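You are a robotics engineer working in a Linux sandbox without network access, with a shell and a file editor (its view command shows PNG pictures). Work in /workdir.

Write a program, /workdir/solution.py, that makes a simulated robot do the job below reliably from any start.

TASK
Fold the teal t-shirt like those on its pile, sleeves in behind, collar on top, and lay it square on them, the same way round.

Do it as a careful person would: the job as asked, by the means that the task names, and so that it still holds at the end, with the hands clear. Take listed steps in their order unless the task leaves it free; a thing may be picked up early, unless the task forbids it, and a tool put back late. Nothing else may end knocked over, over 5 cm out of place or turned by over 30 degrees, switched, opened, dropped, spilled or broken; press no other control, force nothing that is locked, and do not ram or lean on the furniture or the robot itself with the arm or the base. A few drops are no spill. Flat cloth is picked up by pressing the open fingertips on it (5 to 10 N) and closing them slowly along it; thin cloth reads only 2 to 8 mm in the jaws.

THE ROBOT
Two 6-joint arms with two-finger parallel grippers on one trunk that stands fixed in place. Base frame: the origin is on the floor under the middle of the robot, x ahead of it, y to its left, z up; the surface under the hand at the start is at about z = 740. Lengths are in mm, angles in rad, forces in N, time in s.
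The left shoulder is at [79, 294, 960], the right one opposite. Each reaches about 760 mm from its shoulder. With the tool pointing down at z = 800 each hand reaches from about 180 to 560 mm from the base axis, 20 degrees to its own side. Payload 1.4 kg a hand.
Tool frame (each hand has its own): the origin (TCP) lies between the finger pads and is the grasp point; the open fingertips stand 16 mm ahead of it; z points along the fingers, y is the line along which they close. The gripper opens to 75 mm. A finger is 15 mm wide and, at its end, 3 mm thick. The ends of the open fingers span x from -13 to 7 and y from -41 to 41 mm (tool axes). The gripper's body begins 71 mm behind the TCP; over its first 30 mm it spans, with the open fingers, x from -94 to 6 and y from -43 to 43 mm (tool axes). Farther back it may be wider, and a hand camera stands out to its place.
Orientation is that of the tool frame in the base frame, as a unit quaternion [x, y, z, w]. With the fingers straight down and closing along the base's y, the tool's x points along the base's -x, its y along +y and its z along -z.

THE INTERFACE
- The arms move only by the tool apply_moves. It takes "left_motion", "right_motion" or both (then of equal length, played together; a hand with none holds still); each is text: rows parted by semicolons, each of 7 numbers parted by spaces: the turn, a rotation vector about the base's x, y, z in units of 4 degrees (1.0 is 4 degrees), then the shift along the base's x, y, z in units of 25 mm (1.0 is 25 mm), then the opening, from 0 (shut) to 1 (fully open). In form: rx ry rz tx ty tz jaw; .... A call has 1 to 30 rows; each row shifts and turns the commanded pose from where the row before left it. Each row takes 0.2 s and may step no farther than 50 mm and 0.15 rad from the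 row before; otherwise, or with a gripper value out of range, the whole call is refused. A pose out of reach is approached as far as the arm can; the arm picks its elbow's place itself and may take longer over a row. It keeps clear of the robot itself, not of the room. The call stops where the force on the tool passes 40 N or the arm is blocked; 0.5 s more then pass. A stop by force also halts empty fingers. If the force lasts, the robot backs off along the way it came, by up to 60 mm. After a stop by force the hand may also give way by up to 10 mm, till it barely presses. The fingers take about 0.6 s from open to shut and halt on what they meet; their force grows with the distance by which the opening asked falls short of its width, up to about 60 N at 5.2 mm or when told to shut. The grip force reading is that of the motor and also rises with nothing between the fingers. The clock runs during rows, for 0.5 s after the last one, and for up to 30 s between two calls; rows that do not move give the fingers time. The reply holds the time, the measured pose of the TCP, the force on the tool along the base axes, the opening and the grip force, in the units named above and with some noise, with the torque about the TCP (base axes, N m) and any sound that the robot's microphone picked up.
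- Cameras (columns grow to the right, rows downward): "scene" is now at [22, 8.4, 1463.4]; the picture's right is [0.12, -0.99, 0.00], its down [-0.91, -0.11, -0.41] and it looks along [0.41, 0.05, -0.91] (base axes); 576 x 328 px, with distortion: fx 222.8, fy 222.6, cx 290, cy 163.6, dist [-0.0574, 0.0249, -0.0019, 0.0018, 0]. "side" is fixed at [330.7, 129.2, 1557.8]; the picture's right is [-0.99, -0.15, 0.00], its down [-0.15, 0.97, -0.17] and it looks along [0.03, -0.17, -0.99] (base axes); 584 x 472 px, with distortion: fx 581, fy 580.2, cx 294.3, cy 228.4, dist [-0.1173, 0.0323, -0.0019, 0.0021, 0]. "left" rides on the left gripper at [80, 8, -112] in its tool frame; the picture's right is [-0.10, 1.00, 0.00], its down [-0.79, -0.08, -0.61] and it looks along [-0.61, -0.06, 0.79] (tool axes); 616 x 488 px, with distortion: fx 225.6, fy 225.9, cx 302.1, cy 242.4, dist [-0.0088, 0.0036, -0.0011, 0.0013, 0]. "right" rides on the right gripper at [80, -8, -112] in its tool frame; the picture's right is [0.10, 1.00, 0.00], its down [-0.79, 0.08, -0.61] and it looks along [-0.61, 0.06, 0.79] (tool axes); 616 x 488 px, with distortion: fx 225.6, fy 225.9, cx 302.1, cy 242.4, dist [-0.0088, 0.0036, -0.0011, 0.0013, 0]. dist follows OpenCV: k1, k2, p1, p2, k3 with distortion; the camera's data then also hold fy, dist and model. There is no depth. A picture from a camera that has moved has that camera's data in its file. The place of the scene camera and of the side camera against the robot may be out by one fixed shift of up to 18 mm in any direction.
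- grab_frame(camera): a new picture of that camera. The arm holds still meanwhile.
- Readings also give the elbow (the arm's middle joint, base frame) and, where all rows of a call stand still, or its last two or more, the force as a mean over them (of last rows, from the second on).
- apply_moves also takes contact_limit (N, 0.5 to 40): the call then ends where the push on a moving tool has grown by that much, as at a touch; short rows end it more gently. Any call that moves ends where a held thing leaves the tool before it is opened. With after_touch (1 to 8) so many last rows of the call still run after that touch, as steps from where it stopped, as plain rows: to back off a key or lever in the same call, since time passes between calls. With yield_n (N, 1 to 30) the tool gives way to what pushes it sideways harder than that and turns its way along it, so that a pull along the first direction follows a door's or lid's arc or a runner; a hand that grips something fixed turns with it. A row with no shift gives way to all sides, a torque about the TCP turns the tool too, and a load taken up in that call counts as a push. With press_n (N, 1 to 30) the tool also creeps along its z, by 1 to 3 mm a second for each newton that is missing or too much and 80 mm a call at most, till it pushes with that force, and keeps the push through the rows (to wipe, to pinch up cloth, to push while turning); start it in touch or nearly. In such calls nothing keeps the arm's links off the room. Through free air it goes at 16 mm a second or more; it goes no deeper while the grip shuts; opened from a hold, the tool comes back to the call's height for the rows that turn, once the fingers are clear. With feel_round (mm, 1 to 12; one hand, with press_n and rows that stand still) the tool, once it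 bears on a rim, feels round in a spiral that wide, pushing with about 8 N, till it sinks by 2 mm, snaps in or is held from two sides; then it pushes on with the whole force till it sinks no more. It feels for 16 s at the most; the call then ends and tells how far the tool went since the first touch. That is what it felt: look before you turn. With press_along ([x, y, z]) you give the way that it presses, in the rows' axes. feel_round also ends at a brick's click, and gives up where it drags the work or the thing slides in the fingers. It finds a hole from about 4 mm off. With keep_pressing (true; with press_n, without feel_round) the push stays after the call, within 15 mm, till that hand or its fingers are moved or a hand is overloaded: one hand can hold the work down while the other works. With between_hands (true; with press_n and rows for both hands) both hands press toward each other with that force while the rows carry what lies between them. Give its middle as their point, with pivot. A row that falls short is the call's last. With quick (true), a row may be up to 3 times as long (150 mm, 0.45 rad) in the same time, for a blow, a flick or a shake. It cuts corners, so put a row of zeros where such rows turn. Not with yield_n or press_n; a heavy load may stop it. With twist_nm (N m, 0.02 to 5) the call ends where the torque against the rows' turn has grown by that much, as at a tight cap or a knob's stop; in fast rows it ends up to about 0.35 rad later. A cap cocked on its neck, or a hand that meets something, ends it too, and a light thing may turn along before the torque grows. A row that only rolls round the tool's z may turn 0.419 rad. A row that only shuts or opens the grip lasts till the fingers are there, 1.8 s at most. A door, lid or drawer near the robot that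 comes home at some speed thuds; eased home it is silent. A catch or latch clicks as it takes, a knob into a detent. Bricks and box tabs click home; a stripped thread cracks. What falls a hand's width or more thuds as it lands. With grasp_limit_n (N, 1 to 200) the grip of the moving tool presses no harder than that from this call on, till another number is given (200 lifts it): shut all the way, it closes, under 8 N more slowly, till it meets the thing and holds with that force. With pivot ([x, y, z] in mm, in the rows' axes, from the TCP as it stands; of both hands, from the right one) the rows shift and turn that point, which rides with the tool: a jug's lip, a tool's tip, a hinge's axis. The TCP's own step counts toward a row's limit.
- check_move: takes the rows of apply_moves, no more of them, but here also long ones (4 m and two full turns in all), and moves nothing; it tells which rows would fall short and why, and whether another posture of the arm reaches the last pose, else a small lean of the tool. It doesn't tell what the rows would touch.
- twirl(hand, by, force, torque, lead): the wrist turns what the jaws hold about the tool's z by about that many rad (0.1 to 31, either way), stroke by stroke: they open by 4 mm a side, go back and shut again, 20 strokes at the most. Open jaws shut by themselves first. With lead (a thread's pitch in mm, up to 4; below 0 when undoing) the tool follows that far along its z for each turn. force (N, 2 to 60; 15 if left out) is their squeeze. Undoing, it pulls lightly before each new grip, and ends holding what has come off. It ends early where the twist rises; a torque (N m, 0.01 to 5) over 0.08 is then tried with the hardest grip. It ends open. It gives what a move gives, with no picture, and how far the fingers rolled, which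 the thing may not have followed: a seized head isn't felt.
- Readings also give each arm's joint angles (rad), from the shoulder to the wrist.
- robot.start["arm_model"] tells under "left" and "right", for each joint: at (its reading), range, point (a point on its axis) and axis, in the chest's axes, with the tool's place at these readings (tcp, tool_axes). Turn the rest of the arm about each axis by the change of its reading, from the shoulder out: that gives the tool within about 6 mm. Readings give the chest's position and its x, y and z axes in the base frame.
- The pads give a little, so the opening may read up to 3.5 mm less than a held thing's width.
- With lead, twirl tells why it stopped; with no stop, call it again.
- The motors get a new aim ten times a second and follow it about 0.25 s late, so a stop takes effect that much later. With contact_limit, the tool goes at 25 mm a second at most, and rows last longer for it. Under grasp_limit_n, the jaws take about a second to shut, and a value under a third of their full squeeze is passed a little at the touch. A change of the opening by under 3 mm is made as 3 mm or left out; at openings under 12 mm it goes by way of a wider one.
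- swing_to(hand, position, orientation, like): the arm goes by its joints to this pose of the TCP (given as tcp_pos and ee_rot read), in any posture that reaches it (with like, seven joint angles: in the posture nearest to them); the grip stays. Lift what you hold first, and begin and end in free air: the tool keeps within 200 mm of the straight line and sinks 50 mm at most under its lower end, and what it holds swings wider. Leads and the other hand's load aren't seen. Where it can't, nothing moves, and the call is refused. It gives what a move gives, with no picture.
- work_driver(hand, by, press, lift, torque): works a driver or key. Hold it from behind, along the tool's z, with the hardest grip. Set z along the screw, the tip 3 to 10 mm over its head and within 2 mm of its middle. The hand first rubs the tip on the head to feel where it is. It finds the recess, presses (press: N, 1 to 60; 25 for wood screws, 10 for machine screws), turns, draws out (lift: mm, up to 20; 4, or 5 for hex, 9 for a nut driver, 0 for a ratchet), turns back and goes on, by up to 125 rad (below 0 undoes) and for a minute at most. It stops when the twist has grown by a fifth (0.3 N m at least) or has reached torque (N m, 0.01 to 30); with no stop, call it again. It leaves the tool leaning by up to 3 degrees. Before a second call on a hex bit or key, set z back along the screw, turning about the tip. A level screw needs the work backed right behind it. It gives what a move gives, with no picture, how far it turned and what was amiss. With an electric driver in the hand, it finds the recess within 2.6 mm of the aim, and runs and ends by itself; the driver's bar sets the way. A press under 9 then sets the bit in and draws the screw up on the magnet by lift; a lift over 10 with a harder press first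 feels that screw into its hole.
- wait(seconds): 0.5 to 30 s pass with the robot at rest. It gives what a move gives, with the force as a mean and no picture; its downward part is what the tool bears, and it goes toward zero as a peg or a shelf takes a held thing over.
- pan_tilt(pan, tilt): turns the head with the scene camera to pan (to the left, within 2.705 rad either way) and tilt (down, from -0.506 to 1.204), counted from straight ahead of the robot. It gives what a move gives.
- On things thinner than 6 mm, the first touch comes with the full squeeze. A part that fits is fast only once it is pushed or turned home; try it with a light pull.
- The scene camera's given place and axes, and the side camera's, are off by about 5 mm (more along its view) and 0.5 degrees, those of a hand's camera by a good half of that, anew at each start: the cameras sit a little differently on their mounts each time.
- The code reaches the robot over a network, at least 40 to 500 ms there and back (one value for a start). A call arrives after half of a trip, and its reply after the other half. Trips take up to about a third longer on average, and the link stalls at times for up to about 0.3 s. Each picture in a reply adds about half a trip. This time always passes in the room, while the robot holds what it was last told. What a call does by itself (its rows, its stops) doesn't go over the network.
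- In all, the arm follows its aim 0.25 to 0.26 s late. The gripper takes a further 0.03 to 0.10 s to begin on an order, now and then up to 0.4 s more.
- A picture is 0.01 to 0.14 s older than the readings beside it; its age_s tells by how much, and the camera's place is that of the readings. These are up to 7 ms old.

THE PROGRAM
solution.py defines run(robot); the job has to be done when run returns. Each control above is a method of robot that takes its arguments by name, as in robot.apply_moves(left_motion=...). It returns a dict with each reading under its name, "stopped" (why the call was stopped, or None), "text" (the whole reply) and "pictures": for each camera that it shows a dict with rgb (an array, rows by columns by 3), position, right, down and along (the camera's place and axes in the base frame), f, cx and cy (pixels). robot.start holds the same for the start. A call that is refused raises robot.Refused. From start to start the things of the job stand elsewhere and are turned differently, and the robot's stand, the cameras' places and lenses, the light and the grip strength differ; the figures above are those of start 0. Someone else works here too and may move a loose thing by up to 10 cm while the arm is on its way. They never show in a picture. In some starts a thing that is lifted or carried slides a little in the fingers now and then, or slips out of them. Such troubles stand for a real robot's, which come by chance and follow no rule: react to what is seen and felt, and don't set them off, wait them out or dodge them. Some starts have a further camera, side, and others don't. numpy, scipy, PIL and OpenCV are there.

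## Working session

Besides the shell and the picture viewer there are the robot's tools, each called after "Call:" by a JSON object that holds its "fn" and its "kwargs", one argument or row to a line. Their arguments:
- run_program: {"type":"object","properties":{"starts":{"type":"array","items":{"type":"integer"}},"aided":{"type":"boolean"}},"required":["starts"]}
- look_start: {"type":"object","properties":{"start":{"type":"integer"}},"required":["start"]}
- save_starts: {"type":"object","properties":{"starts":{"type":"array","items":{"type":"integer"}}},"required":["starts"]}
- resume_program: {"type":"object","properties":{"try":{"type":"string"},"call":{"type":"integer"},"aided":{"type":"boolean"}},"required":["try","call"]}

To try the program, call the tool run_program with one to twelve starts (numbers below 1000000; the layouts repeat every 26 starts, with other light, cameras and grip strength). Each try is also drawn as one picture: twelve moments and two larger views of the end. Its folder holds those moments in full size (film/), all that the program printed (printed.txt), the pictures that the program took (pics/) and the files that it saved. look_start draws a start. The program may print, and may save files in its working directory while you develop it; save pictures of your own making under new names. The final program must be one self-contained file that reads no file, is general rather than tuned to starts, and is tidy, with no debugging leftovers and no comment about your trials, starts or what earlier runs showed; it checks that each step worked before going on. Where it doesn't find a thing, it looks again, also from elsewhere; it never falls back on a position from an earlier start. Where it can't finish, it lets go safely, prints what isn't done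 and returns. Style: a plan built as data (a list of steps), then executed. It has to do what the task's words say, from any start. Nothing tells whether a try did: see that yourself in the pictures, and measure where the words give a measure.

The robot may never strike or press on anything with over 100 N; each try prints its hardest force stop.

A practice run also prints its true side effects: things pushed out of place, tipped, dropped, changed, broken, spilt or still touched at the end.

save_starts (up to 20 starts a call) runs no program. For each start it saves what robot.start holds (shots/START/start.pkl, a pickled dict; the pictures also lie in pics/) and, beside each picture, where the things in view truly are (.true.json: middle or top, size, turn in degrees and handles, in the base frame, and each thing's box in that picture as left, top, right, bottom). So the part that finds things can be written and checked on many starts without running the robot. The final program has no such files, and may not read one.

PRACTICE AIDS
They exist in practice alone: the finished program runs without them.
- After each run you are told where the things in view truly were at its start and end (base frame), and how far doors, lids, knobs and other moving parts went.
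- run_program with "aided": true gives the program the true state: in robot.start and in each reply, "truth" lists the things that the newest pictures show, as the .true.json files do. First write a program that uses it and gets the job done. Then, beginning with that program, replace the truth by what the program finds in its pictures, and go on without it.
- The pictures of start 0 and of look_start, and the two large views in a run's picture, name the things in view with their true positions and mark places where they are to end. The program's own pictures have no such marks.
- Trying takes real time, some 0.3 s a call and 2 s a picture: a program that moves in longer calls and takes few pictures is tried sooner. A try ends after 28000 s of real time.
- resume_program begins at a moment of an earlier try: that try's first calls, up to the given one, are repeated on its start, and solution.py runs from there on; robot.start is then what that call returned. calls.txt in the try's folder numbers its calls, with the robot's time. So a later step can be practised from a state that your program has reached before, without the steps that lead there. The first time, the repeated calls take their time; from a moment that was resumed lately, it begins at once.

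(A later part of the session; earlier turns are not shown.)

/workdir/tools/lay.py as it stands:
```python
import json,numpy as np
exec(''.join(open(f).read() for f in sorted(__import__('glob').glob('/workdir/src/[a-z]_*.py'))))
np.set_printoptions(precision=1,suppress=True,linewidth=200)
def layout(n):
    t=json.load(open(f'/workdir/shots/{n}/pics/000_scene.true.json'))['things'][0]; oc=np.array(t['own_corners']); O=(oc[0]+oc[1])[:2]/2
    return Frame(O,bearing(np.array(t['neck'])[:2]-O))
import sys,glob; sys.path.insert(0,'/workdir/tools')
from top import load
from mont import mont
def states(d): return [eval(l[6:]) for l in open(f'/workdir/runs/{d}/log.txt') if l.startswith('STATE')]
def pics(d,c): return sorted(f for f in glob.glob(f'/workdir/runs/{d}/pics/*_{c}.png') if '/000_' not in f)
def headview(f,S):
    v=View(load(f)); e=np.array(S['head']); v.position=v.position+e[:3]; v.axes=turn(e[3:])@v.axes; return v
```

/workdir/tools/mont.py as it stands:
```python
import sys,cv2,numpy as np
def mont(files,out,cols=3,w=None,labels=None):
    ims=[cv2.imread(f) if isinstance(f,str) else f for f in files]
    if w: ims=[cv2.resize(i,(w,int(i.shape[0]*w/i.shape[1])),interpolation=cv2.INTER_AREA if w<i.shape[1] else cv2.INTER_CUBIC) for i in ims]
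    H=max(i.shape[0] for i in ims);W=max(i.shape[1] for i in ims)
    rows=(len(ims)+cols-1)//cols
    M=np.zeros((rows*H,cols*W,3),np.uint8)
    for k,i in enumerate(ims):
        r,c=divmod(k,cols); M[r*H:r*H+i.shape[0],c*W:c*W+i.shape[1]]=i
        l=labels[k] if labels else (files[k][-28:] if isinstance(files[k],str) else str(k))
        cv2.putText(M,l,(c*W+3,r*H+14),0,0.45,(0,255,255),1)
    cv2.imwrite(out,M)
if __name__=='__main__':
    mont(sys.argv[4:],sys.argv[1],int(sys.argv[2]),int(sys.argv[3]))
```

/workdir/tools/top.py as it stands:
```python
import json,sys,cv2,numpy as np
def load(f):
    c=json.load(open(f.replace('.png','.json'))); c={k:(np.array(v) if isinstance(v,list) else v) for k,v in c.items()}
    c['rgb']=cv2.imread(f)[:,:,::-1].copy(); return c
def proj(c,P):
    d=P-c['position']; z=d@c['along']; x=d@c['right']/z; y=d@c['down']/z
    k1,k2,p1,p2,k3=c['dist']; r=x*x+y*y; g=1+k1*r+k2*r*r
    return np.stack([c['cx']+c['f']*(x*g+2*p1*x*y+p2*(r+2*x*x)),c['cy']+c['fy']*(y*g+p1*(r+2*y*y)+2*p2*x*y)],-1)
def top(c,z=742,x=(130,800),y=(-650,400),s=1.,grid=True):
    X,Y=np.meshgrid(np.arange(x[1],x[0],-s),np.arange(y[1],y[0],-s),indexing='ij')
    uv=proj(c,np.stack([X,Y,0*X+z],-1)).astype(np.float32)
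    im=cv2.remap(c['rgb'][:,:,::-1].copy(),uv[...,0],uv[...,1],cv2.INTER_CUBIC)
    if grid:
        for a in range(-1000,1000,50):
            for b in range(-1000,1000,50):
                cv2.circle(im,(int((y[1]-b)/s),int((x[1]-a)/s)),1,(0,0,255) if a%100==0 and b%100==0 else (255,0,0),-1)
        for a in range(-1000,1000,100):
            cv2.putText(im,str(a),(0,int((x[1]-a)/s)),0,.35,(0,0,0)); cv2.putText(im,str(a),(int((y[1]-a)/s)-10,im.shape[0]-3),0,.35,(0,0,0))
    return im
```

```bash
cd /workdir && cat src/a_geom.py src/c_rig.py src/e_carry.py src/f_routes.py
```

```text
from collections import namedtuple
from functools import cache

import cv2
import numpy as np
from scipy.optimize import least_squares
from scipy.spatial import cKDTree
from scipy.spatial.transform import Rotation as Rot

HANDS = ("left", "right")
SIDE = {"left": 1, "right": -1}
OTHER = {"left": "right", "right": "left"}
UP = np.array([0.0, 0.0, 1.0])
TABLE = 740.0           # nominal height of the table top
CLOTH = TABLE + 2       # height of the flat shirt's outline
PILE_TOP = TABLE + 42
JAW_MAX = 75.0


class Trouble(Exception):
    """A step cannot be finished."""


# ---------------------------------------------------------------- plane geometry

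def vec(*values):
    return np.array(values, float)


def at(xy, z):
    return vec(xy[0], xy[1], z)


def heading(degrees):
    return vec(np.cos(np.radians(degrees)), np.sin(np.radians(degrees)))


def bearing(v):
    return float(np.degrees(np.arctan2(v[1], v[0])))


def wrap(degrees):
    return (degrees + 180) % 360 - 180


def turn(rotvec_degrees):
    return Rot.from_rotvec(np.radians(rotvec_degrees)).as_matrix()


def angle_between(a, b):
    """Angle in degrees between two rotation matrices."""
    return float(np.degrees(np.arccos(np.clip((np.sum(a * b) - 1) / 2, -1, 1))))


class Frame:
    """A frame on the table: u runs from hem to collar, v to the left of that."""

    def __init__(self, origin, yaw):
        self.origin, self.yaw = vec(*origin[:2]), float(yaw)
        self.u, self.v = heading(yaw), heading(yaw + 90)

    def xy(self, u, v):
        return self.origin + u * self.u + v * self.v

    def to_world(self, uv):
        return self.origin + np.asarray(uv) @ np.array([self.u, self.v])

    def to_local(self, xy):
        return (np.asarray(xy)[..., :2] - self.origin) @ np.array([self.u, self.v]).T


class Outline:
    """A closed polygon that tells how far points lie outside it."""

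    def __init__(self, corners):
        self.corners = np.array(corners, float)
        following = np.roll(self.corners, -1, 0)
        area = np.sum(self.corners[:, 0] * following[:, 1] - self.corners[:, 1] * following[:, 0])
        points, normals = [], []
        for a, b in zip(self.corners, following):
            length = np.linalg.norm(b - a)
            count = max(1, int(length))
            points.append(a + np.outer((np.arange(count) + 0.5) / count, b - a))
            normals.append(np.tile(np.sign(area) * vec(b[1] - a[1], a[0] - b[0]) / length, (count, 1)))
        self.points, self.normals = np.vstack(points), np.vstack(normals)
        self.tree = cKDTree(self.points)

    def distance(self, points):
        gap, nearest = self.tree.query(points)
        across = np.sum((points - self.points[nearest]) * self.normals[nearest], 1)
        return np.where(gap > 2, np.sign(across) * gap, across)


def joined(left_half, right_half):
    return Outline(left_half + [(u, -v) for u, v in right_half[::-1] if v])


# The flat shirt, from the middle of its hem: hem corner, armpit, cuff, shoulder, collar.
SHIRT_HALF = [(0, 166.5), (262, 167.5), (249, 204), (340, 261), (375, 206), (410, 142),
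              (428, 98), (438, 74), (452, 54), (441, 35), (436, 0)]
STRIP_HALF = [(0, 92), (425, 92)] + SHIRT_HALF[-4:]     # with the side folded in
SHIRT, STRIP = joined(SHIRT_HALF, SHIRT_HALF), joined(STRIP_HALF, STRIP_HALF)
# A folded shirt, from the middle of its folded edge.
LENGTH, WIDTH = 229.0, 189.0
FOLDED = joined(*[[(3, 70), (8, 80), (100, 86), (195, 91), (210, 88), (217, 68), (226, 60), (219, 40), (215, 0)]] * 2)
BOX = joined(*[[(0, WIDTH / 2), (LENGTH, WIDTH / 2)]] * 2)


def middle(folded):
    return folded.xy(LENGTH / 2, 0)


def around(centre, yaw):
    """The frame of a folded shirt with its middle at a place."""
    return Frame(centre - LENGTH / 2 * heading(yaw), yaw)

# ---------------------------------------------------------------- moving the hands

class Rig:
    """Moves the hands between true poses. A waypoint is (fingertips, tool axes, opening in mm)."""

    def __init__(self, robot):
        self.robot, self.reply = robot, robot.start
        self.model = {h: np.zeros(14) for h in HANDS}      # joint errors (8) and the camera's seat (6)
        self.aim = {h: self.reading(h) for h in HANDS}
        self.opening = {h: float(self.reply[h + "_gripper_width"]) for h in HANDS}

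    def reading(self, hand):
        axes = Rot.from_quat(self.reply[hand + "_ee_rot"]).as_matrix()
        return vec(*self.reply[hand + "_tcp_pos"]) + axes @ TCP_TO_TIP, axes

    def to_true(self, hand, tip, axes):
        q = inverse(hand, tip, axes)[0]
        return forward(hand, q + joint_error(q, self.model[hand]))[:2]

    def to_read(self, hand, tip, axes):
        q = inverse(hand, tip, axes)[0]
        return forward(hand, q - joint_error(q - joint_error(q, self.model[hand]), self.model[hand]))[:2]

    def pose(self, hand):
        """The true pose that the hand was last sent to."""
        return self.to_true(hand, *self.aim[hand])

    def measured(self, hand):
        return self.to_true(hand, *self.reading(hand))

    def holds(self, hand):
        """Whether the shut jaws have cloth between them."""
        return self.opening[hand] == 0 and self.reply[hand + "_gripper_width"] > 0.6

    def push(self, hand):
        return self.reply[hand + "_ft_force"][2]

    def resync(self, hands):
        for hand in hands:
            self.aim[hand] = self.reading(hand)

    def play(self, rows, **options):
        """Sends rows of (fingertips, axes, opening) as the motors read them. False if the arm fell short."""
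        count = len(next(iter(rows.values())))
        for first in range(0, count, 30):
            motions = {}
            for hand, poses in rows.items():
                lines = []
                for tip, axes, opening in poses[first:first + 30]:
                    old_tip, old_axes = self.aim[hand]
                    spin = Rot.from_matrix(axes @ old_axes.T).as_rotvec(degrees=True) / 4
                    shift = (tip - old_tip - (axes - old_axes) @ TCP_TO_TIP) / 25
                    lines.append(" ".join(f"{x:.4f}" for x in (*spin, *shift, min(1, opening / JAW_MAX))))
                    self.aim[hand], self.opening[hand] = (tip, axes), opening
                motions[hand + "_motion"] = "; ".join(lines)
            self.reply = self.robot.apply_moves(**motions, **options)
            short = [h for h in rows if h + " hand out of reach" in self.reply["text"]]
            if self.reply["stopped"] or short:
                self.resync(rows if self.reply["stopped"] else short)
                return False
        return True

    def move(self, ways, step=40.0, hold=0, **options):
        """Takes the hands together through their waypoints, straight from each to the next."""
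        rows = {h: [] for h in ways}
        last = {h: self.aim[h] for h in ways}
        for k in range(max(map(len, ways.values()))):
            goal = {h: way[min(k, len(way) - 1)] for h, way in ways.items()}
            read = {h: self.to_read(h, *goal[h][:2]) for h in ways}
            count = int(np.ceil(max(1, *(max(np.linalg.norm(read[h][0] - last[h][0]) / step,
                                             angle_between(read[h][1], last[h][1]) / 8) for h in ways))))
            for h in ways:
                spin = Rot.from_matrix(read[h][1] @ last[h][1].T).as_rotvec(degrees=True)
                rows[h] += [(last[h][0] + f * (read[h][0] - last[h][0]), turn(f * spin) @ last[h][1], goal[h][2])
                            for f in np.arange(1, count + 1) / count]
            last = read
        return self.play({h: r + r[-1:] * hold for h, r in rows.items()}, **options)

    def swing_way(self, hand, goal):
        """Waypoints to a goal by an even turn of all joints, raised where that would come too low."""
        start = inverse(hand, *self.pose(hand))[0]
        end = inverse(hand, *goal[:2])[0]
        ends = [forward(hand, q)[0] for q in (start, end)]
        lowest = min(ends[0][2], ends[1][2], TABLE + 110) - 5
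        fine = np.linspace(0, 1, 41)
        for raised in np.arange(0, 0.6, 0.1):
            poses = [forward(hand, start + f * (end - start) - vec(0, raised * np.sin(np.pi * f), 0, 0, 0, 0))[:2]
                     for f in fine]
            if all(tip[2] > lowest and slack(hand, tip, axes) > -14 for tip, axes in poses[4:-4:2]):
                break
        else:
            poses = [forward(hand, start + f * (end - start))[:2] for f in fine]
        rows = np.cumsum([0] + [max(np.linalg.norm(b[0] - a[0]) / 42, angle_between(a[1], b[1]) / 7.3)
                                for a, b in zip(poses, poses[1:])])
        count = max(1, int(np.ceil(rows[-1])))
        joints = np.array([inverse(hand, *p)[0] for p in poses])
        return [(*forward(hand, vec(*(np.interp(r, rows, column) for column in joints.T)))[:2], goal[2])
                for r in np.arange(1, count + 1) / count * rows[-1]]

    def swing(self, goals, hold=0):
        """Takes the hands through free air to their goals, and makes sure that they have arrived."""
        for _ in range(3):
            self.move({h: self.swing_way(h, goal) for h, goal in goals.items()}, step=46, hold=hold)
            goals = {h: goal for h, goal in goals.items() if not self.is_at(h, goal)}
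            if not goals:
                return
        raise Trouble("the %s hand cannot get to its place" % next(iter(goals)))

    def is_at(self, hand, goal):
        tip, axes = self.measured(hand)
        return np.linalg.norm(tip - goal[0]) < 12 and angle_between(axes, goal[1]) < 4

    def progress(self, hand, way):
        """The number of the waypoint to which the hand is nearest."""
        tip = self.measured(hand)[0]
        return int(np.argmin([np.linalg.norm(waypoint[0] - tip) for waypoint in way]))

    def park(self, hands=HANDS):
        """Moves the hands to the sides, where they hide nothing from the head's camera."""
        goals = {}
        for hand in hands:
            outward = 35 if hand == "left" else -72
            goals[hand] = (at(ARM_BASE[hand][:2] + 270 * heading(outward), 950), hand_pose(outward), 40)
        self.swing(goals)

    def picture(self, camera):
        return self.robot.grab_frame(camera=camera)["pictures"][camera]



# ---------------------------------------------------------------- pinching and carrying

class Grip:
    """A pinch: one finger stays on `spot` while the other closes on it from the bearing `outward`."""

    def __init__(self, spot, outward, axes, opening, z=TABLE):
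        self.spot, self.outward, self.axes, self.opening, self.z = spot, heading(outward), axes, opening, z

    def waypoint(self, height):
        return at(self.spot + self.outward * self.opening / 2, self.z + heel(self.axes) + height), self.axes, self.opening

    def deeper(self, by):
        return Grip(self.spot - by * self.outward, bearing(self.outward), self.axes, self.opening, self.z)


def heel(axes):
    """How far the corners of leaning fingertips stand below their middle."""
    return max(13 * axes[2, 0], -7 * axes[2, 0])


def room(hand, tips, axes):
    return min(slack(hand, tip, axes) for tip in tips)


def room_along(ways):
    return min(slack(hand, *waypoint[:2]) for hand, way in ways.items() for waypoint in way)


def best_of(choices, room_of):
    """The first choice that leaves room, or else the least cramped one."""
    best = (-np.inf, None)
    for choice in choices:
        space = room_of(choice)
        if space >= 0:
            return choice
        if space > best[0]:
            best = (space, choice)
    return best[1]


def fitting(hand, tips, choices):
    """The first of some tool axes with which the hand gets to all the places."""
    return best_of(choices, lambda axes: room(hand, tips, axes))


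def nearest_first(values, wish):
    return sorted(values, key=lambda value: abs(value - wish))


def level_axes(hand, tips, yaw, lean=0):
    """Tool axes that keep both fingertips level, leaning about the line between them as near to `lean` as can be."""
    return fitting(hand, tips, (hand_pose(yaw, t, yaw) for t in nearest_first(range(-40, 52, 2), lean)))


LEANS = np.array([hand_pose(0, t, d) @ FINGERS_DOWN.T for t in range(0, 60, 5) for d in range(0, 360, 15) if t or not d])


def free_axes(hand, tips, yaw, wish):
    """Tool axes of a given yaw, leaning any way, as near to the wish as can be."""
    choices = LEANS @ hand_pose(yaw)
    return fitting(hand, tips, choices[np.argsort(-np.sum(choices * wish, (1, 2)))])


def rolled_axes(hand, tips, axes, line, wish=0):
    """Tool axes turned about a level line, as near to the wished angle as can be. That doesn't twist a held edge."""
    return fitting(hand, tips, (turn(-t * at(line, 0)) @ axes for t in nearest_first(range(-40, 64, 2), wish)))


def arc(start, end, count, height=0.5):
    """Waypoints with shut jaws along half an ellipse, `height` times as high as half its span."""
    (a, axes), (b, last_axes) = start, end
    spin = Rot.from_matrix(last_axes @ axes.T).as_rotvec(degrees=True)
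    way = []
    for f in np.arange(1, count + 1) / count:
        tip = a + (b - a) * (1 - np.cos(np.pi * f)) / 2
        tip[2] = a[2] + (b[2] - a[2]) * min(1, f * 2.6) + height * np.linalg.norm((b - a)[:2]) / 2 * np.sin(np.pi * f)
        way.append((tip, turn(f * spin) @ axes, 0))
    return way


def glide(start, end, f):
    """The frame a part f of the way from one frame to another, by an even turn about one point."""
    swing = wrap(end.yaw - start.yaw)
    chord = f * np.sinc(f * swing / 360) / np.sinc(swing / 360) * (end.origin - start.origin)
    return Frame(Frame(start.origin, (f - 1) * swing / 2).xy(*chord), start.yaw + f * swing)


def apart(a, b):
    """How far the middles of two folded shirts lie apart, and by how many degrees they differ."""
    return np.linalg.norm(middle(a) - middle(b)), abs(wrap(a.yaw - b.yaw))


def clearance(outline, frame, pile):
    return BOX.distance(pile.to_local(frame.to_world(outline.points[::10]))).min()


# ---------------------------------------------------------------- routes

CUFF = (332, 238)               # where a sleeve is taken, in the shirt's frame
SLEEVE_REST = (350, -52)        # and where it is let go
DIP = 2.5                       # degrees
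HEM_REST = 380                  # the u at which the hem is let go
DIAGONAL = 40                   # degrees between a folded shirt's side and its diagonal
HITCH = 36                      # from a corner, along the diagonal, to where it is held
TRAIL = 165                     # from there to the point about which the dragged shirt swings
TURNING_POINT = vec(345, 95)    # turned about this point, the folded shirt ends within reach of both hands
# The way of the folded edge as the shirt is turned over onto the pile: u in the pile's frame, height, roll.
FLIP = [(325, 135, 0), (290, 140, 0), (230, 150, 0), (170, 150, 0), (100, 118, 10), (50, 76, 20), (22, 62, 25)]


def side_grip(hand, shirt, u, v, opening=36, lean=0):
    """A pinch across the flat shirt's left or right edge."""
    spot = shirt.xy(u, SIDE[hand] * v)
    outside = spot + SIDE[hand] * opening / 2 * shirt.v
    axes = level_axes(hand, [at(spot, TABLE), at(outside, TABLE + 90)], shirt.yaw, lean)
    return Grip(spot, shirt.yaw + SIDE[hand] * 90, axes, opening)


def end_grip(hand, spot, yaw, outward, opening, z):
    """One of two pinches across an edge that faces toward the robot or away from it.

    The hands lean apart, though not so far that a camera would come down on the pile; to reach farther they
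    toe in. The outer finger dips a little so as not to ride over the edge."""
    def grip(toe, lean):
        across, way = yaw - SIDE[hand] * (90 - toe), outward + SIDE[hand] * toe
        return Grip(spot, way, turn(DIP * at(heading(way + 90), 0)) @ hand_pose(across, lean, across), opening, z)

    grips = (grip(toe, lean) for toe in (0, 8, 16, 24, 32) for lean in (25, 28, 22, 31, 18, 12))
    return best_of(grips, lambda g: room_along({hand: [g.waypoint(0), g.waypoint(70)]}))


def drag_route(start, goal):
    """Grips at both sides of the flat shirt, ahead of its middle, and the ways on which they draw it to a goal."""
    def grip(hand, frame, spot):
        return side_grip(hand, frame, *spot, 46, 25)

    leading = 230 + 4 * (goal.xy(240, 0) - start.xy(240, 0)) @ start.u
    spots = sorted([(326, 226)] + [(u, 135) for u in range(30, 231, 40)], key=lambda spot: abs(spot[0] - leading))
    u, v = best_of(spots, lambda spot: room_along({h: [grip(h, f, spot).waypoint(0) for f in (start, goal)] for h in HANDS}))
    ways = {h: [] for h in HANDS}
    for f in np.linspace(0, 1, 7):
        frame = glide(start, goal, f)
        for hand, side in SIDE.items():
            axes = grip(hand, frame, (u, v)).axes
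            ways[hand].append((at(frame.xy(u, side * (v + 2)), TABLE + 10 + heel(axes)), axes, 0))
    return {h: grip(h, start, (u, v)) for h in HANDS}, ways


def tow(diagonal, corners):
    """The places of the held corner and the diagonal's bearings, as the folded shirt follows it like a trailer."""
    path = [(diagonal.xy(HITCH, 0), diagonal.yaw)]
    for corner in corners:
        start = path[-1][0]
        for place in np.linspace(start, corner, int(np.linalg.norm(corner - start) / 18) + 2)[1:]:
            hitch, yaw = path[-1]
            if (place - hitch) @ heading(yaw) > 6:      # cloth can't be pushed
                return path
            path.append((place, yaw + wrap(bearing(hitch + TRAIL * heading(yaw) - place) - yaw)))
    return path


def turning_route(packet):
    """The left hand's grip at a corner of the folded edge, the way that turns the shirt round, and its frames on it."""
    def axle(path):
        return path[-1][0] + TRAIL * heading(path[-1][1])

    hand = "left"
    diagonal = Frame(packet.xy(0, WIDTH / 2), wrap(packet.yaw + 90) - 90 - DIAGONAL)
    spot = diagonal.xy(HITCH + 6, 0)
    axes = level_axes(hand, [at(spot, TABLE), at(diagonal.xy(15, 0), TABLE + 70)], diagonal.yaw + 90)
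    bends = [[vec(248, y)] for y in range(0, 130, 20)] + [[]]
    paths = [tow(diagonal, bend + [vec(248, y)]) for bend in bends for y in range(200, 270, 15)] + [tow(diagonal, [])]
    path = min(paths, key=lambda path: np.linalg.norm((axle(path) - TURNING_POINT) * (2, 1)))
    centre, first, last = axle(path), path[-1][1], -180 - DIAGONAL
    path += [(centre - TRAIL * heading(yaw), yaw) for yaw in np.linspace(first, last, int(abs(last - first) / 6) + 2)[1:]]
    way, frames = [], []
    for hitch, yaw in path:
        tip, radial = at(hitch, TABLE + 22), bearing(hitch - ARM_BASE[hand][:2])
        roll = np.clip(yaw + 90, radial - 106, radial + 106)
        way.append((tip, fitting(hand, [tip], (hand_pose(roll, t, radial) for t in nearest_first(range(-30, 50, 3), 0))), 0))
        frames.append(Frame(Frame(hitch - HITCH * heading(yaw), yaw + DIAGONAL).xy(0, -WIDTH / 2), yaw + DIAGONAL))
    return Grip(spot, diagonal.yaw + 180, axes, 54, TABLE + 4), way, frames


def edge_grips(packet):
    """Both hands' grips at the folded edge, when that faces away from the robot."""
    yaw = wrap(packet.yaw + 180)
    return {h: end_grip(h, packet.xy(34, -side * 68), yaw, yaw, 54, TABLE + 4) for h, side in SIDE.items()}


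def edge_ways(grips, stations):
    """The ways of two hands that hold an edge. A station is (frame of the edge, height, roll about the edge)."""
    ways = {h: [] for h in HANDS}
    for frame, height, roll in stations:
        for hand, side in SIDE.items():
            tip = at(frame.xy(0, side * 69), TABLE + height)
            axes = turn((frame.yaw - bearing(grips[hand].outward)) * UP) @ grips[hand].axes
            ways[hand].append((tip, rolled_axes(hand, [tip], axes, frame.v, roll), 0))
    return ways


def flip_stations(packet, pile):
    """Stations that lift the folded edge and bring it beyond the pile, and those that draw it back over the pile.

    The collar end stays on the table meanwhile, so that its weight keeps the folds shut."""
    back = [(Frame(pile.xy(u, 0), pile.yaw), height, roll) for u, height, roll in FLIP]
    beyond, height, _ = back[0]
    start = Frame(packet.xy(30, 0), wrap(packet.yaw + 180))
    beside = Frame(beyond.xy(0, beyond.to_local(start.origin)[1]), pile.yaw)
    out = [(start, 30, 0), (glide(start, beside, 0.5), 85, 0)]
    past = Frame(beyond.xy(0, -18), pile.yaw)       # the collar end trails by this much
    return out + [(glide(beside, past, f), height, 0) for f in np.linspace(0, 1, 5)] + back[:1], back[1:]


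def flip_room(packet, pile):
    out, back = flip_stations(packet, pile)
    return room_along(edge_ways(edge_grips(packet), [out[2], out[-2], back[-1]]))


# Degrees by which a pushing hand leans away from the pile, and tilts along its side to reach farther; best first.
PUSH_POSES = sorted(((lean, tilt) for lean in (9, 5, 1) for tilt in range(0, 58, 7)), key=lambda p: p[1] - 0.5 * p[0])
GYRATION = 80           # of the pile's friction on the table
Push = namedtuple("Push", "start length swing")       # the length counts to the pile's left, the swing in degrees


def pushed(push, f=1.0):
    """Where the pile is after a part f of a push on its side. It runs like a cart, straight or along an arc."""
    chord = f * push.length * np.sinc(f * push.swing / 360) * heading(push.start.yaw + 90 + f * push.swing / 2)
    return around(middle(push.start) + chord, push.start.yaw + f * push.swing)


def push_to(start, y, yaw):
    """The push that ends at a given y and yaw."""
    step = middle(pushed(Push(start, 1, yaw - start.yaw))) - middle(start)
    return Push(start, (y - middle(start)[1]) / step[1], yaw - start.yaw)


def push_offset(push):
    """How far from the middle of its side the pile has to be pushed."""
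    return GYRATION**2 * np.radians(push.swing) / (push.length or 1e-6)


def push_waypoint(push, f, back=0, up=0):
    """The right hand with both fingertips low at the pile's side. Its tilt may leave them little room to spread."""
    frame, way = pushed(push, f), np.sign(push.length)
    place = frame.xy(LENGTH / 2 + push_offset(push), -way * (WIDTH / 2 + 4 + back))

    def waypoint(lean, tilt):
        axes = turn(-tilt * at(frame.v, 0)) @ hand_pose(frame.yaw - way * 90, lean, frame.yaw + way * 90)
        opening = 9 / max(abs(axes[2, 1]), 9 / JAW_MAX)
        return at(place, TABLE + 6.5 - 1.5 * way + heel(axes) + opening / 2 * abs(axes[2, 1]) + up), axes, opening

    return best_of((waypoint(*pose) for pose in PUSH_POSES), lambda w: slack("right", *w[:2]))


def plan_pushes(start, y, yaws, misfit, will_do, limit):
    """The fewest pushes that take the pile to a given y and one of the yaws, never farther left than the limit.

    Of the places whose misfit is under 1, the best is taken that will do."""
    def allowed(push):
        (x, y), yaw = middle(pushed(push)), push.start.yaw + push.swing
        return abs(push_offset(push)) < 62 and 315 < x < 620 and -580 < y < limit + 1 and abs(yaw) < 46

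    def effort(plan):
        stretch = [np.linalg.norm(middle(pushed(push)) - ARM_BASE["right"][:2]) for push in plan]
        return misfit(pushed(plan[-1])) + sum(abs(push_offset(push)) for push in plan) / 150 + max(stretch) / 200

    @cache
    def in_reach(push):
        return room_along({"right": [push_waypoint(push, 0, 30, 70), push_waypoint(push, 0.5), push_waypoint(push, 1)]}) > -6

    openings = [([], start)]
    for _ in range(3):
        plans = [plan + [push_to(end, y, yaw)] for plan, end in openings for yaw in yaws]
        plans = [plan for plan in plans if misfit(pushed(plan[-1])) < 1 and allowed(plan[-1])]
        for plan in sorted(plans, key=effort)[:200]:
            if all(map(in_reach, plan)) and will_do(pushed(plan[-1])):
                return plan
        further = [(plan, Push(end, length, swing)) for plan, end in openings[:60]
                   for length in (-140, -70, 70, 120, 190) for swing in range(-48, 49, 12)]
        openings = [(plan + [push], pushed(push)) for plan, push in further if allowed(push)]
    raise Trouble("no way is found to slide the pile")
```

```bash
cd /workdir && cat src/d_vision.py; cat dev/hook.py dev/x9.py; cat tools/fin.py
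```

```text
# ---------------------------------------------------------------- seeing

class View:
    """A picture with its camera's place. Finds the teal cloth and its edges against the table."""

    def __init__(self, picture):
        self.rgb = np.asarray(picture["rgb"], np.float32)
        self.position = vec(*picture["position"])
        self.axes = np.array([picture[k] for k in ("right", "down", "along")], float).T
        self.lens = np.array([[picture["f"], 0, picture["cx"]], [0, picture.get("fy", picture["f"]), picture["cy"]], [0, 0, 1]])
        self.dist = vec(*picture.get("dist", np.zeros(5)))
        red, green, blue = cv2.split(cv2.GaussianBlur(self.rgb, (0, 0), 0.7))
        self.light = (red + green + blue) / 3
        tealness, warmth = (green - red) / (green + red + 20), (red - blue) / (red + blue + 20)
        cloth = (tealness > 0.08) & (blue > 0.7 * green) & (blue < 1.25 * green)
        cloth = cv2.morphologyEx(cloth.astype(np.uint8), cv2.MORPH_OPEN, np.ones((3, 3))) > 0
        beside = (cv2.dilate(cloth.astype(np.uint8), np.ones((19, 19))) > 0) & (tealness < 0.02) & (warmth > 0.05)
        if cloth.sum() < 50 or beside.sum() < 50:
            self.teal = np.full(red.shape, -1, np.float32)
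            self.wood = self.garment = self.motif = np.zeros(red.shape, bool)
            return
        high, low = np.median(tealness[cloth]), np.median(tealness[beside])
        self.teal = (2 * tealness - high - low) / (high - low)       # +1 on the cloth, -1 on the table
        self.teal[cv2.dilate(cloth.astype(np.uint8), np.ones((5, 5))) == 0] = -1
        self.wood = (warmth > 0.45 * np.median(warmth[beside])) & (self.light > 0.45 * np.median(self.light[beside]))
        self.motif = filled(self.teal > 0, cv2.convexHull) & (self.teal < 0) & (blue > 1.25 * np.median(blue[beside]))
        self.garment = filled((self.teal > 0) | self.motif)
        self.wood &= ~self.garment

    def edge_pixels(self):
        """Places in the picture where the cloth ends and the table shows beside it."""
        fine = cv2.resize(self.teal, None, fx=3, fy=3, interpolation=cv2.INTER_LINEAR)
        found = [np.zeros((0, 2))]
        for contour in cv2.findContours((fine > 0).astype(np.uint8), cv2.RETR_EXTERNAL, cv2.CHAIN_APPROX_NONE)[0]:
            if cv2.contourArea(contour) < 2500:
                continue
            line = (contour[:, 0] + 0.5) / 3 - 0.5
            along = np.roll(line, -5, 0) - np.roll(line, 5, 0)
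            outward = np.c_[-along[:, 1], along[:, 0]] / np.maximum(np.linalg.norm(along, axis=1), 1e-6)[:, None]
            column, row = np.round(line + 3.5 * outward).astype(int).T
            inside = (column > 0) & (row > 0) & (column < self.teal.shape[1] - 1) & (row < self.teal.shape[0] - 1)
            inside[inside] = self.wood[row[inside], column[inside]]
            found.append((line + outward / 6)[inside][::2])
        return np.vstack(found)

    def rays(self, pixels):
        """Directions of pixels in the camera's axes."""
        if not len(pixels):
            return np.zeros((0, 3))
        flat = cv2.undistortPoints(np.asarray(pixels, float)[:, None], self.lens, self.dist)[:, 0]
        return np.c_[flat, np.ones(len(flat))]

    def pixels(self, points):
        x, y, z = np.moveaxis((points - self.position) @ self.axes, -1, 0)
        x, y = x / np.maximum(z, 1), y / np.maximum(z, 1)
        r = np.minimum(x * x + y * y, 4)
        k1, k2, p1, p2, k3 = self.dist
        scale = 1 + r * (k1 + r * (k2 + r * k3))
        return np.stack([self.lens[0, 2] + self.lens[0, 0] * (x * scale + 2 * p1 * x * y + p2 * (r + 2 * x * x)),
                         self.lens[1, 2] + self.lens[1, 1] * (y * scale + 2 * p2 * x * y + p1 * (r + 2 * y * y))], -1)

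    def edges(self, z=CLOTH):
        """The cloth's edge points, taken to lie at height z."""
        return meet_level(self.position, self.rays(self.edge_pixels()) @ self.axes.T, z)[0]

    def sample(self, image, xy, z, outside=0.0):
        """An image's values at an array of points at height z."""
        where = self.pixels(np.concatenate([xy, np.full(xy.shape[:-1] + (1,), z)], -1)).astype(np.float32)
        return cv2.remap(np.asarray(image, np.float32), where[..., 0], where[..., 1], cv2.INTER_LINEAR,
                         borderMode=cv2.BORDER_CONSTANT, borderValue=outside)


def filled(mask, shape=lambda contour: contour):
    """A mask with each of its patches filled out to its outline, or to a shape made from that."""
    result = np.zeros(mask.shape, np.uint8)
    for contour in cv2.findContours(mask.astype(np.uint8), cv2.RETR_EXTERNAL, cv2.CHAIN_APPROX_SIMPLE)[0]:
        cv2.fillPoly(result, [shape(contour)], 1)
    return result > 0


def meet_level(origin, directions, z):
    """Where rays meet the level z, and how long they are there."""
    depth = (z - origin[2]) / np.minimum(directions[:, 2], -0.05)
    return origin[:2] + directions[:, :2] * depth[:, None], depth * np.linalg.norm(directions, axis=1)


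def find_motif(view, z):
    """The middle of the largest patch of bright print on the cloth, taken to lie at height z."""
    places = grid(Frame((0, 0), 0), np.arange(150, 950, 2.0), np.arange(-850, 500, 2.0))
    patches = (view.sample(view.motif, places, z) > 0.5).astype(np.uint8)
    _, labels = cv2.connectedComponents(cv2.morphologyEx(patches, cv2.MORPH_CLOSE, np.ones((7, 7))))
    sizes = np.bincount(labels.ravel())[1:]
    if not len(sizes) or sizes.max() < 250:
        raise Trouble("no pile of folded shirts is in view")
    return places[labels == np.argmax(sizes) + 1].mean(0)


def grid(frame, us, vs):
    return frame.to_world(np.stack(np.meshgrid(us, vs, indexing="ij"), -1))


def search(view, outline, z, ignore=None, yaws=range(-180, 180, 6)):
    """The frame in which an outline is best filled with cloth and free of it around, and how well (up to 1)."""
    cell, world = 5.0, Frame((0, 0), 0)
    xs, ys = np.arange(-150, 1250, cell), np.arange(-1150, 1000, cell)
    places = grid(world, xs, ys)
    seen = view.sample(np.where(view.garment, 1, np.where(view.wood, -1, 0)), places, z)
    if ignore is not None:
        seen[ignore(places)] = 0
    centre = (outline.corners.min(0) + outline.corners.max(0)) / 2
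    radius = int(np.max(np.linalg.norm(outline.corners - centre, axis=1)) / cell) + 7
    best = (-np.inf, None)
    for yaw in yaws:
        shape = np.zeros((2 * radius + 1,) * 2, np.uint8)
        corners = Frame((0, 0), yaw).to_world(outline.corners - centre) / cell + radius
        cv2.fillPoly(shape, [np.round(corners[:, ::-1]).astype(np.int32)], 1)
        kernel = 2.0 * shape - cv2.dilate(shape, np.ones((11, 11)))
        _, score, _, (j, i) = cv2.minMaxLoc(cv2.matchTemplate(seen, kernel.astype(np.float32), cv2.TM_CCORR))
        score /= np.abs(kernel).sum()
        if score > best[0]:
            best = (score, Frame(Frame(places[i + radius, j + radius], yaw).xy(*-centre), yaw))
    return best[1], best[0]


def robust_fit(residuals, start, scales):
    """Least squares that heeds outliers less and less."""
    for scale in scales:
        result = least_squares(residuals, start, loss="cauchy", f_scale=scale, max_nfev=12)
        start = result.x
    return result


def fit_frame(points, outline, guess, scales=(8, 2)):
    x = robust_fit(lambda x: outline.distance(Frame(x[:2], x[2]).to_local(points)), vec(*guess.origin, guess.yaw), scales).x
    return Frame(x[:2], x[2])


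def thinned(rows, count):
    return rows[np.linspace(0, len(rows) - 1, min(count, len(rows))).astype(int)]


def fit_pile(view, guess, motif, top, tie):
    """The frames of the pile's upper and lower shirt, from their joint outline and the middle of the print.

    `tie` is the weight given to their lying alike."""
    rays = view.rays(view.edge_pixels()) @ view.axes.T
    upper, lower = (meet_level(view.position, rays, z)[0] for z in (top - 8, TABLE + 9))
    near = np.minimum(FOLDED.distance(guess.to_local(upper)), FOLDED.distance(guess.to_local(lower))) < 30
    if near.sum() < 80:
        raise Trouble("the pile is not in plain view")
    upper, lower = thinned(upper[near], 200), thinned(lower[near], 200)

    def residuals(x):
        above, below = around(x[:2], x[2]), around(x[3:5], x[5])
        gaps = np.minimum(FOLDED.distance(above.to_local(upper)), FOLDED.distance(below.to_local(lower)))
        return np.r_[gaps, np.full(40, above.to_local(motif)[1]), np.tile((x[:3] - x[3:]) * (1, 1, 3) * tie / 4, 16)]

    x = robust_fit(residuals, np.tile([*middle(guess), guess.yaw], 2), (12, 3)).x
    return around(x[:2], x[2]), around(x[3:5], x[5])


def camera_over_shirt(view, shirt, prior):
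    """The camera's place and axes in the shirt's frame, from its outline, with their covariance; None if unsure."""
    rays = view.rays(view.edge_pixels())
    points, depth = meet_level(view.position, rays @ view.axes.T, CLOTH)
    rays = thinned(rays[(np.abs(SHIRT.distance(shirt.to_local(points))) < 25 + depth * prior[1] / 25) & (depth < 1200)], 220)
    if len(rays) < 60:
        return None
    back = turn(-shirt.yaw * UP)
    position, axes = back @ (view.position - at(shirt.origin, 0)), back @ view.axes

    def residuals(x):
        points, depth = meet_level(position + x[:3], rays @ (turn(x[3:]) @ axes).T, CLOTH)
        return np.r_[SHIRT.distance(points) * view.lens[0, 0] / depth, x[:3] / prior[0], x[3:] / prior[1]]

    result = robust_fit(residuals, np.zeros(6), (15, 4, 0.7))
    if np.mean(np.abs(result.fun[:-6]) < 0.8) < 0.6:
        return None
    return position + result.x[:3], turn(result.x[3:]) @ axes, 2 * np.linalg.inv(result.jac.T @ result.jac)


# ---------------------------------------------------------------- calibration

ARM_PRIOR = vec(0.9, 2, 2.5, 3, 1.6, 3, 0.5, 0.4, 3, 2, 3, 0.3, 0.3, 0.3)
ARM_USUAL = vec(0, -1, 1, -1.5, 0, 0, 0.4, 0.2, 0, 0, 0, 0, 0, 0)
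HEAD_PRIOR = vec(11, 11, 11, 0.5, 0.5, 0.5)


def hand_camera(hand, read, view, model):
    """The true place and axes of a hand's camera, given the pose that the motors read."""
    q = inverse(hand, *read)[0]
    tip, axes, _ = forward(hand, q + joint_error(q, model))
    return (tip + axes @ (read[1].T @ (view.position - read[0]) + model[8:11]),
            axes @ turn(model[11:14]) @ read[1].T @ view.axes)


def calibrate(head_view, shirt, sights):
    """Fits the errors of both arms and of the head's camera to views of the flat shirt.

    A sight is (hand, pose as read, view, result of camera_over_shirt)."""
    head = camera_over_shirt(head_view, shirt, (12, 0.6))
    if head is None:
        raise Trouble("the shirt's outline is not that of a t-shirt lying flat")

    def whitener(seen, noise):
        return np.linalg.inv(np.linalg.cholesky(seen[2] + np.diag(np.repeat(noise, 3) ** 2)))

    def misfit(position, axes, frame, seen):
        back = turn(-frame[2] * UP)
        return np.r_[back @ (position - at(frame, 0)) - seen[0],
                     Rot.from_matrix(back @ axes @ seen[1].T).as_rotvec(degrees=True)]

    head_weight, weights = whitener(head, (0.2, 0.02)), [whitener(s[3], (1.8, 0.3)) for s in sights]

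    def residuals(x):
        models = {"left": x[9:23], "right": x[23:37]}
        parts = [head_weight @ misfit(head_view.position + x[3:6], turn(x[6:9]) @ head_view.axes, x[:3], head)]
        parts += [weight @ misfit(*hand_camera(hand, read, view, models[hand]), x[:3], seen)
                  for (hand, read, view, seen), weight in zip(sights, weights)]
        return np.concatenate(parts + [x[3:9] / HEAD_PRIOR] + [(m - ARM_USUAL) / ARM_PRIOR for m in models.values()])

    x = least_squares(residuals, np.r_[shirt.origin, shirt.yaw, np.zeros(6), ARM_USUAL, ARM_USUAL],
                      loss="soft_l1", f_scale=2, x_scale="jac", max_nfev=12).x
    return {"left": x[9:23], "right": x[23:37]}, x[3:9], Frame(x[:2], x[2])



# ================= DEV ONLY
import time as _time, builtins as _b
np.set_printoptions(precision=1, suppress=True, linewidth=250)
_LOG = open('log.txt', 'w')
def log(*a): _b.print(*a, file=_LOG, flush=True)
def print(*a): log('PRINT', *a); _b.print(*a)
class Spy:
    def __init__(s, robot, n0=0): s.r = robot; s.start = robot.start; s.Refused = robot.Refused; s.n = n0; s.truth = robot.start.get('truth'); s.job = None
    def __getattr__(s, name):
        f = getattr(s.r, name)
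        def call(**k):
            import sys
            fr = sys._getframe(1); who = []
            while fr and len(who) < 5:
                if fr.f_code.co_name not in ('play', 'move', 'picture', '<dictcomp>', '<listcomp>'): who.append(fr.f_code.co_name)
                fr = fr.f_back
            L = f(**k); s.n += 1; s.truth = L.get('truth', s.truth)
            o = f"[{s.n}] {'<'.join(who[:2])} {k.get('camera', '')}"
            if 't' in L:
                o += f" t={L['t']:.0f}"
                for h in HANDS:
                    if h + '_motion' in k:
                        rig = s.job.rig; R = Rot.from_quat(L[h + '_ee_rot']).as_matrix(); p = np.array(L[h + '_tcp_pos']) + R @ TCP_TO_TIP
                        o += f" |{h[0]}{k[h + '_motion'].count(';') + 1} {rig.to_true(h, p, R)[0].round()} e{(p - rig.aim[h][0]).round()} F{np.round(L[h + '_ft_force'])} w{L[h + '_gripper_width']} g{L[h + '_grasp_force']:.0f}".replace('. ', ' ').replace('.]', ']')
                        ae = angle_between(R, rig.aim[h][1])
                        if ae > 3: o += f" A{ae:.0f} q{np.round(L[h + '_joint angles'], 2).tolist()} want{inverse(h, *rig.aim[h])[0].round(2).tolist()}"
                if L.get('stopped'): o += ' STOP ' + str(L['stopped'])
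                for l in L['text'].split('\n'):
                    if not l.startswith(('stops so', 't:', 'left_', 'right_', 'left joints', 'right joints', 'chest', 'head pan')) and l.strip() and not L.get('stopped'): o += '\n     >> ' + l[:200]
            log(o)
            return L
        return call
FR=('shirt','packet','pile','base','home')
def say(job):
    sp = job.rig.robot
    log('   est', '; '.join(f"{k} {(getattr(job,k).origin if k in ('shirt','packet') else middle(getattr(job,k))).round()} {getattr(job,k).yaw:.0f}" for k in FR if getattr(job,k,None)))
    for t in sp.truth or []:
        if t['name'] == 'teal t-shirt': log('   truth', {k: t[k] for k in ('own_corners', 'neck', 'top_z') if k in t})
        elif t['name'].startswith('folded'): log('   truth pile', t['centre'], t['yaw']+90)
def dump(job):
    log('STATE', repr(dict(model={h: job.rig.model[h].round(3).tolist() for h in HANDS}, head=job.head_error.round(3).tolist(),
        **{k:getattr(job,k) and [*getattr(job,k).origin.round(1).tolist(), round(float(getattr(job,k).yaw), 2)] for k in FR}, halves={h:job.halves[h] is SHIRT_HALF for h in HANDS}, n=job.rig.robot.n, laid=job.laid,
        aim={h: (job.rig.aim[h][0].round(3).tolist(), Rot.from_matrix(job.rig.aim[h][1]).as_quat().round(6).tolist()) for h in HANDS})))
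def restore(job, S):
    job.rig.model = {h: np.array(S['model'][h]) for h in HANDS}; job.head_error = np.array(S['head']); job.halves={h:SHIRT_HALF if f else STRIP_HALF for h,f in S['halves'].items()}
    for k in FR: setattr(job,k,S[k] and Frame(S[k][:2],S[k][2]))
    job.rig.aim = {h: (np.array(S['aim'][h][0]), Rot.from_quat(S['aim'][h][1]).as_matrix()) for h in HANDS}; job.rig.robot.n = S['n']; job.calibrated = True; job.head_pose = HEAD_POSES[0]; job.laid = S.get('laid', False)
def side(job):
    job.rig.picture('scene'); _T=job.rig.robot.r.wait(seconds=0.5); job.rig.robot.n+=1; job.rig.robot.truth=_T.get('truth',job.rig.robot.truth)
    try: job.rig.picture('side')
    except Exception as e: pass
def dev_run(robot, plan, S=None):
    t0 = _time.time(); sp = Spy(robot); job = sp.job = Job(sp)
    if S: restore(job, S)
    say(job)
    for step in plan:
        log('==', step.name); c = _time.process_time()
        def done(job, *a, f=step.is_done):
            r = f(job, *a); log('   done?', r); say(job); return r
        try: ok = carry_out(job, step._replace(is_done=done))
        except Exception as e:
            import traceback; log(traceback.format_exc()); _b.print('BUG', step.name, repr(e)[:100]); break
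        dump(job); side(job); say(job); log('   cpu %.1f' % (_time.process_time() - c))
        if not ok: log('FAILED'); _b.print('FAILED', step.name); break
    log('wall', _time.time() - t0)
    return job
def run(robot): dev_run(robot, PLAN)
def run(robot):
    n=which_pile(robot); dev_run(robot,PLAN[FROM:TO],SS[n])
# fin.py RUN... : the packet after the lay (side camera if any, else head) and at the end (head), in the pile's frame
exec(open('/workdir/tools/steps.py').read().split("if __name__")[0])
from res import rect
rows=[[],[]]
for d in sys.argv[1:]:
    St=states(d); names=[l[3:] for l in open(f'/workdir/runs/{d}/log.txt') if l.startswith('== ')]
    j=[i for i,n in enumerate(names) if n.startswith('lay') and i<len(St)]
    for r,k in enumerate((j[0],len(St)-1) if j else (None,None)):
        if k is None: rows[r].append(np.zeros((300,260,3),np.uint8)); continue
        S=St[k]; c='side' if r==0 and pics(d,'side') else 'scene'
        f=[f for i,w,f in shots(d,c) if i==k and w.startswith('side<')][0]
        im=rect(cam(f,S),np.array(S['pile'][:2]),S['pile'][2],793,(268,-32),(130,-130)); cv2.putText(im,d.split('start')[1],(2,14),0,.5,(0,255,255)); rows[r].append(im)
if os.environ.get('ONE'):
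    R=rows[0]; n=int(os.environ['ONE']); R+=[0*R[0]]*(-len(R)%n); rows=[R[i:i+n] for i in range(0,len(R),n)]
im=np.vstack([np.hstack(r) for r in rows]); k=float(os.environ.get('K',1)); cv2.imwrite('/workdir/view/a.png',cv2.resize(im,None,fx=k,fy=k,interpolation=cv2.INTER_AREA))
```

```bash
cd /workdir && ls runs | tail -14; python3 tools/fin.py 027_start9 031_start3 032_start20 033_start13; grep -h "truth" runs/031_start3/log.txt | tail -4 | cut -c1-300; cat tools/steps.py tools/res.py
```

```text
025_start1
025_start13
025_start20
025_start3
025_start6
025_start9
026_start3
027_start9
028_start3
029_start20
030_start13
031_start3
032_start20
033_start13
   truth pile [392.0, -443.0, 750.0] 10.0
   truth {'own_corners': [[447.0, -346.0, 786.0], [470.0, -499.0, 788.0], [403.0, -377.0, 798.0], [420.0, -505.0, 800.0]], 'neck': [498.0, -433.0, 781.0], 'top_z': 812.0}
   truth pile [383.0, -452.0, 771.0] 10.0
   truth pile [392.0, -443.0, 750.0] 10.0
# steps.py NNN starts steps [scale]: head picture after each step, as a top view
exec(open('/workdir/tools/lay.py').read())
import os,re; from top import top
def shots(d,cam):
    """[(step index, caller, file)]"""
    F=pics(d,cam); o=[]; k=-1
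    for l in open(f'/workdir/runs/{d}/log.txt'):
        if l.startswith('== '): k+=1
        m=re.match(r'\[\d+\] (\S+) '+cam+r'\s*$',l)
        if m: o.append((k,m.group(1),F[len(o)] if len(o)<len(F) else None))
    return o
def cam(f,S):
    c=load(f)
    if 'scene' in f: e=np.array(S['head']); c['position']=c['position']+e[:3]; c['right'],c['down'],c['along']=(turn(e[3:])@np.array([c['right'],c['down'],c['along']]).T).T
    return c
if __name__=='__main__':
  steps=eval(sys.argv[3]); sc=float(sys.argv[4]) if len(sys.argv)>4 else 5; ims=[];lab=[]
  X=eval(os.environ.get('X','(170,850)'));Y=eval(os.environ.get('Y','(-680,380)'))
  for s in sys.argv[2].split(','):
    d=f'{sys.argv[1]}_start{s}'; S=states(d)[0]; L={k:f for k,w,f in shots(d,'scene') if w.startswith('side<')}
    for k in steps:
        ims.append(top(cam(L[k],S),750,X,Y,sc,grid=False) if L.get(k) else np.zeros((9,9,3),np.uint8)); lab.append(f'{s}:{k}')
  mont(ims,'/workdir/view/a.png',len(steps),None,lab)
# res.py run starts... : packet (side), hanging (scene), result (hand, in pile frame)
import sys,glob,cv2,os; sys.path.insert(0,'/workdir/tools')
from mont import mont
from top import *
def rect(c,O,yaw,z,us=(290,-60),vs=(160,-160),box=True):
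    a=np.radians(yaw);U=np.array([np.cos(a),np.sin(a)]);W=np.array([-U[1],U[0]])
    u,v=np.meshgrid(np.arange(us[0],us[1],-1.),np.arange(vs[0],vs[1],-1.),indexing='ij'); P=O+u[...,None]*U+v[...,None]*W
    uv=proj(c,np.dstack([P,0*u+z])).astype(np.float32); im=cv2.remap(c['rgb'][:,:,::-1].copy(),uv[...,0],uv[...,1],cv2.INTER_CUBIC)
    if box: cv2.rectangle(im,(vs[0]-94,us[0]-229),(vs[0]+94,us[0]),(0,0,255),1)
    return im
if __name__=='__main__':
  rows=[[],[],[]];lab=[]
  for s in sys.argv[2:]:
    d=f'/workdir/runs/{sys.argv[1]}_start{s}'; L=open(d+'/log.txt').read().split('\n')
    S=eval([l for l in L if l.startswith('STATE')][-1][6:]); f=lambda c:sorted(glob.glob(d+f'/pics/*{c}.png'))
    rows[0].append(rect(load(f('side')[-3]),np.array(S['shirt'][:2]),S['shirt'][2],752,(510,160),box=False) if len(f('side'))>3 else np.zeros((350,320,3),np.uint8))
    rows[1].append(cv2.imread(f('scene')[-1])[30:205,270:430])
    rows[2].append(rect(load(f('right')[-1]),np.array(S['pile'][:2]),S['pile'][2],797))
  mont(sum(rows,[]),'/workdir/view/a.png',len(rows[0]),240,sys.argv[2:]*3)
```

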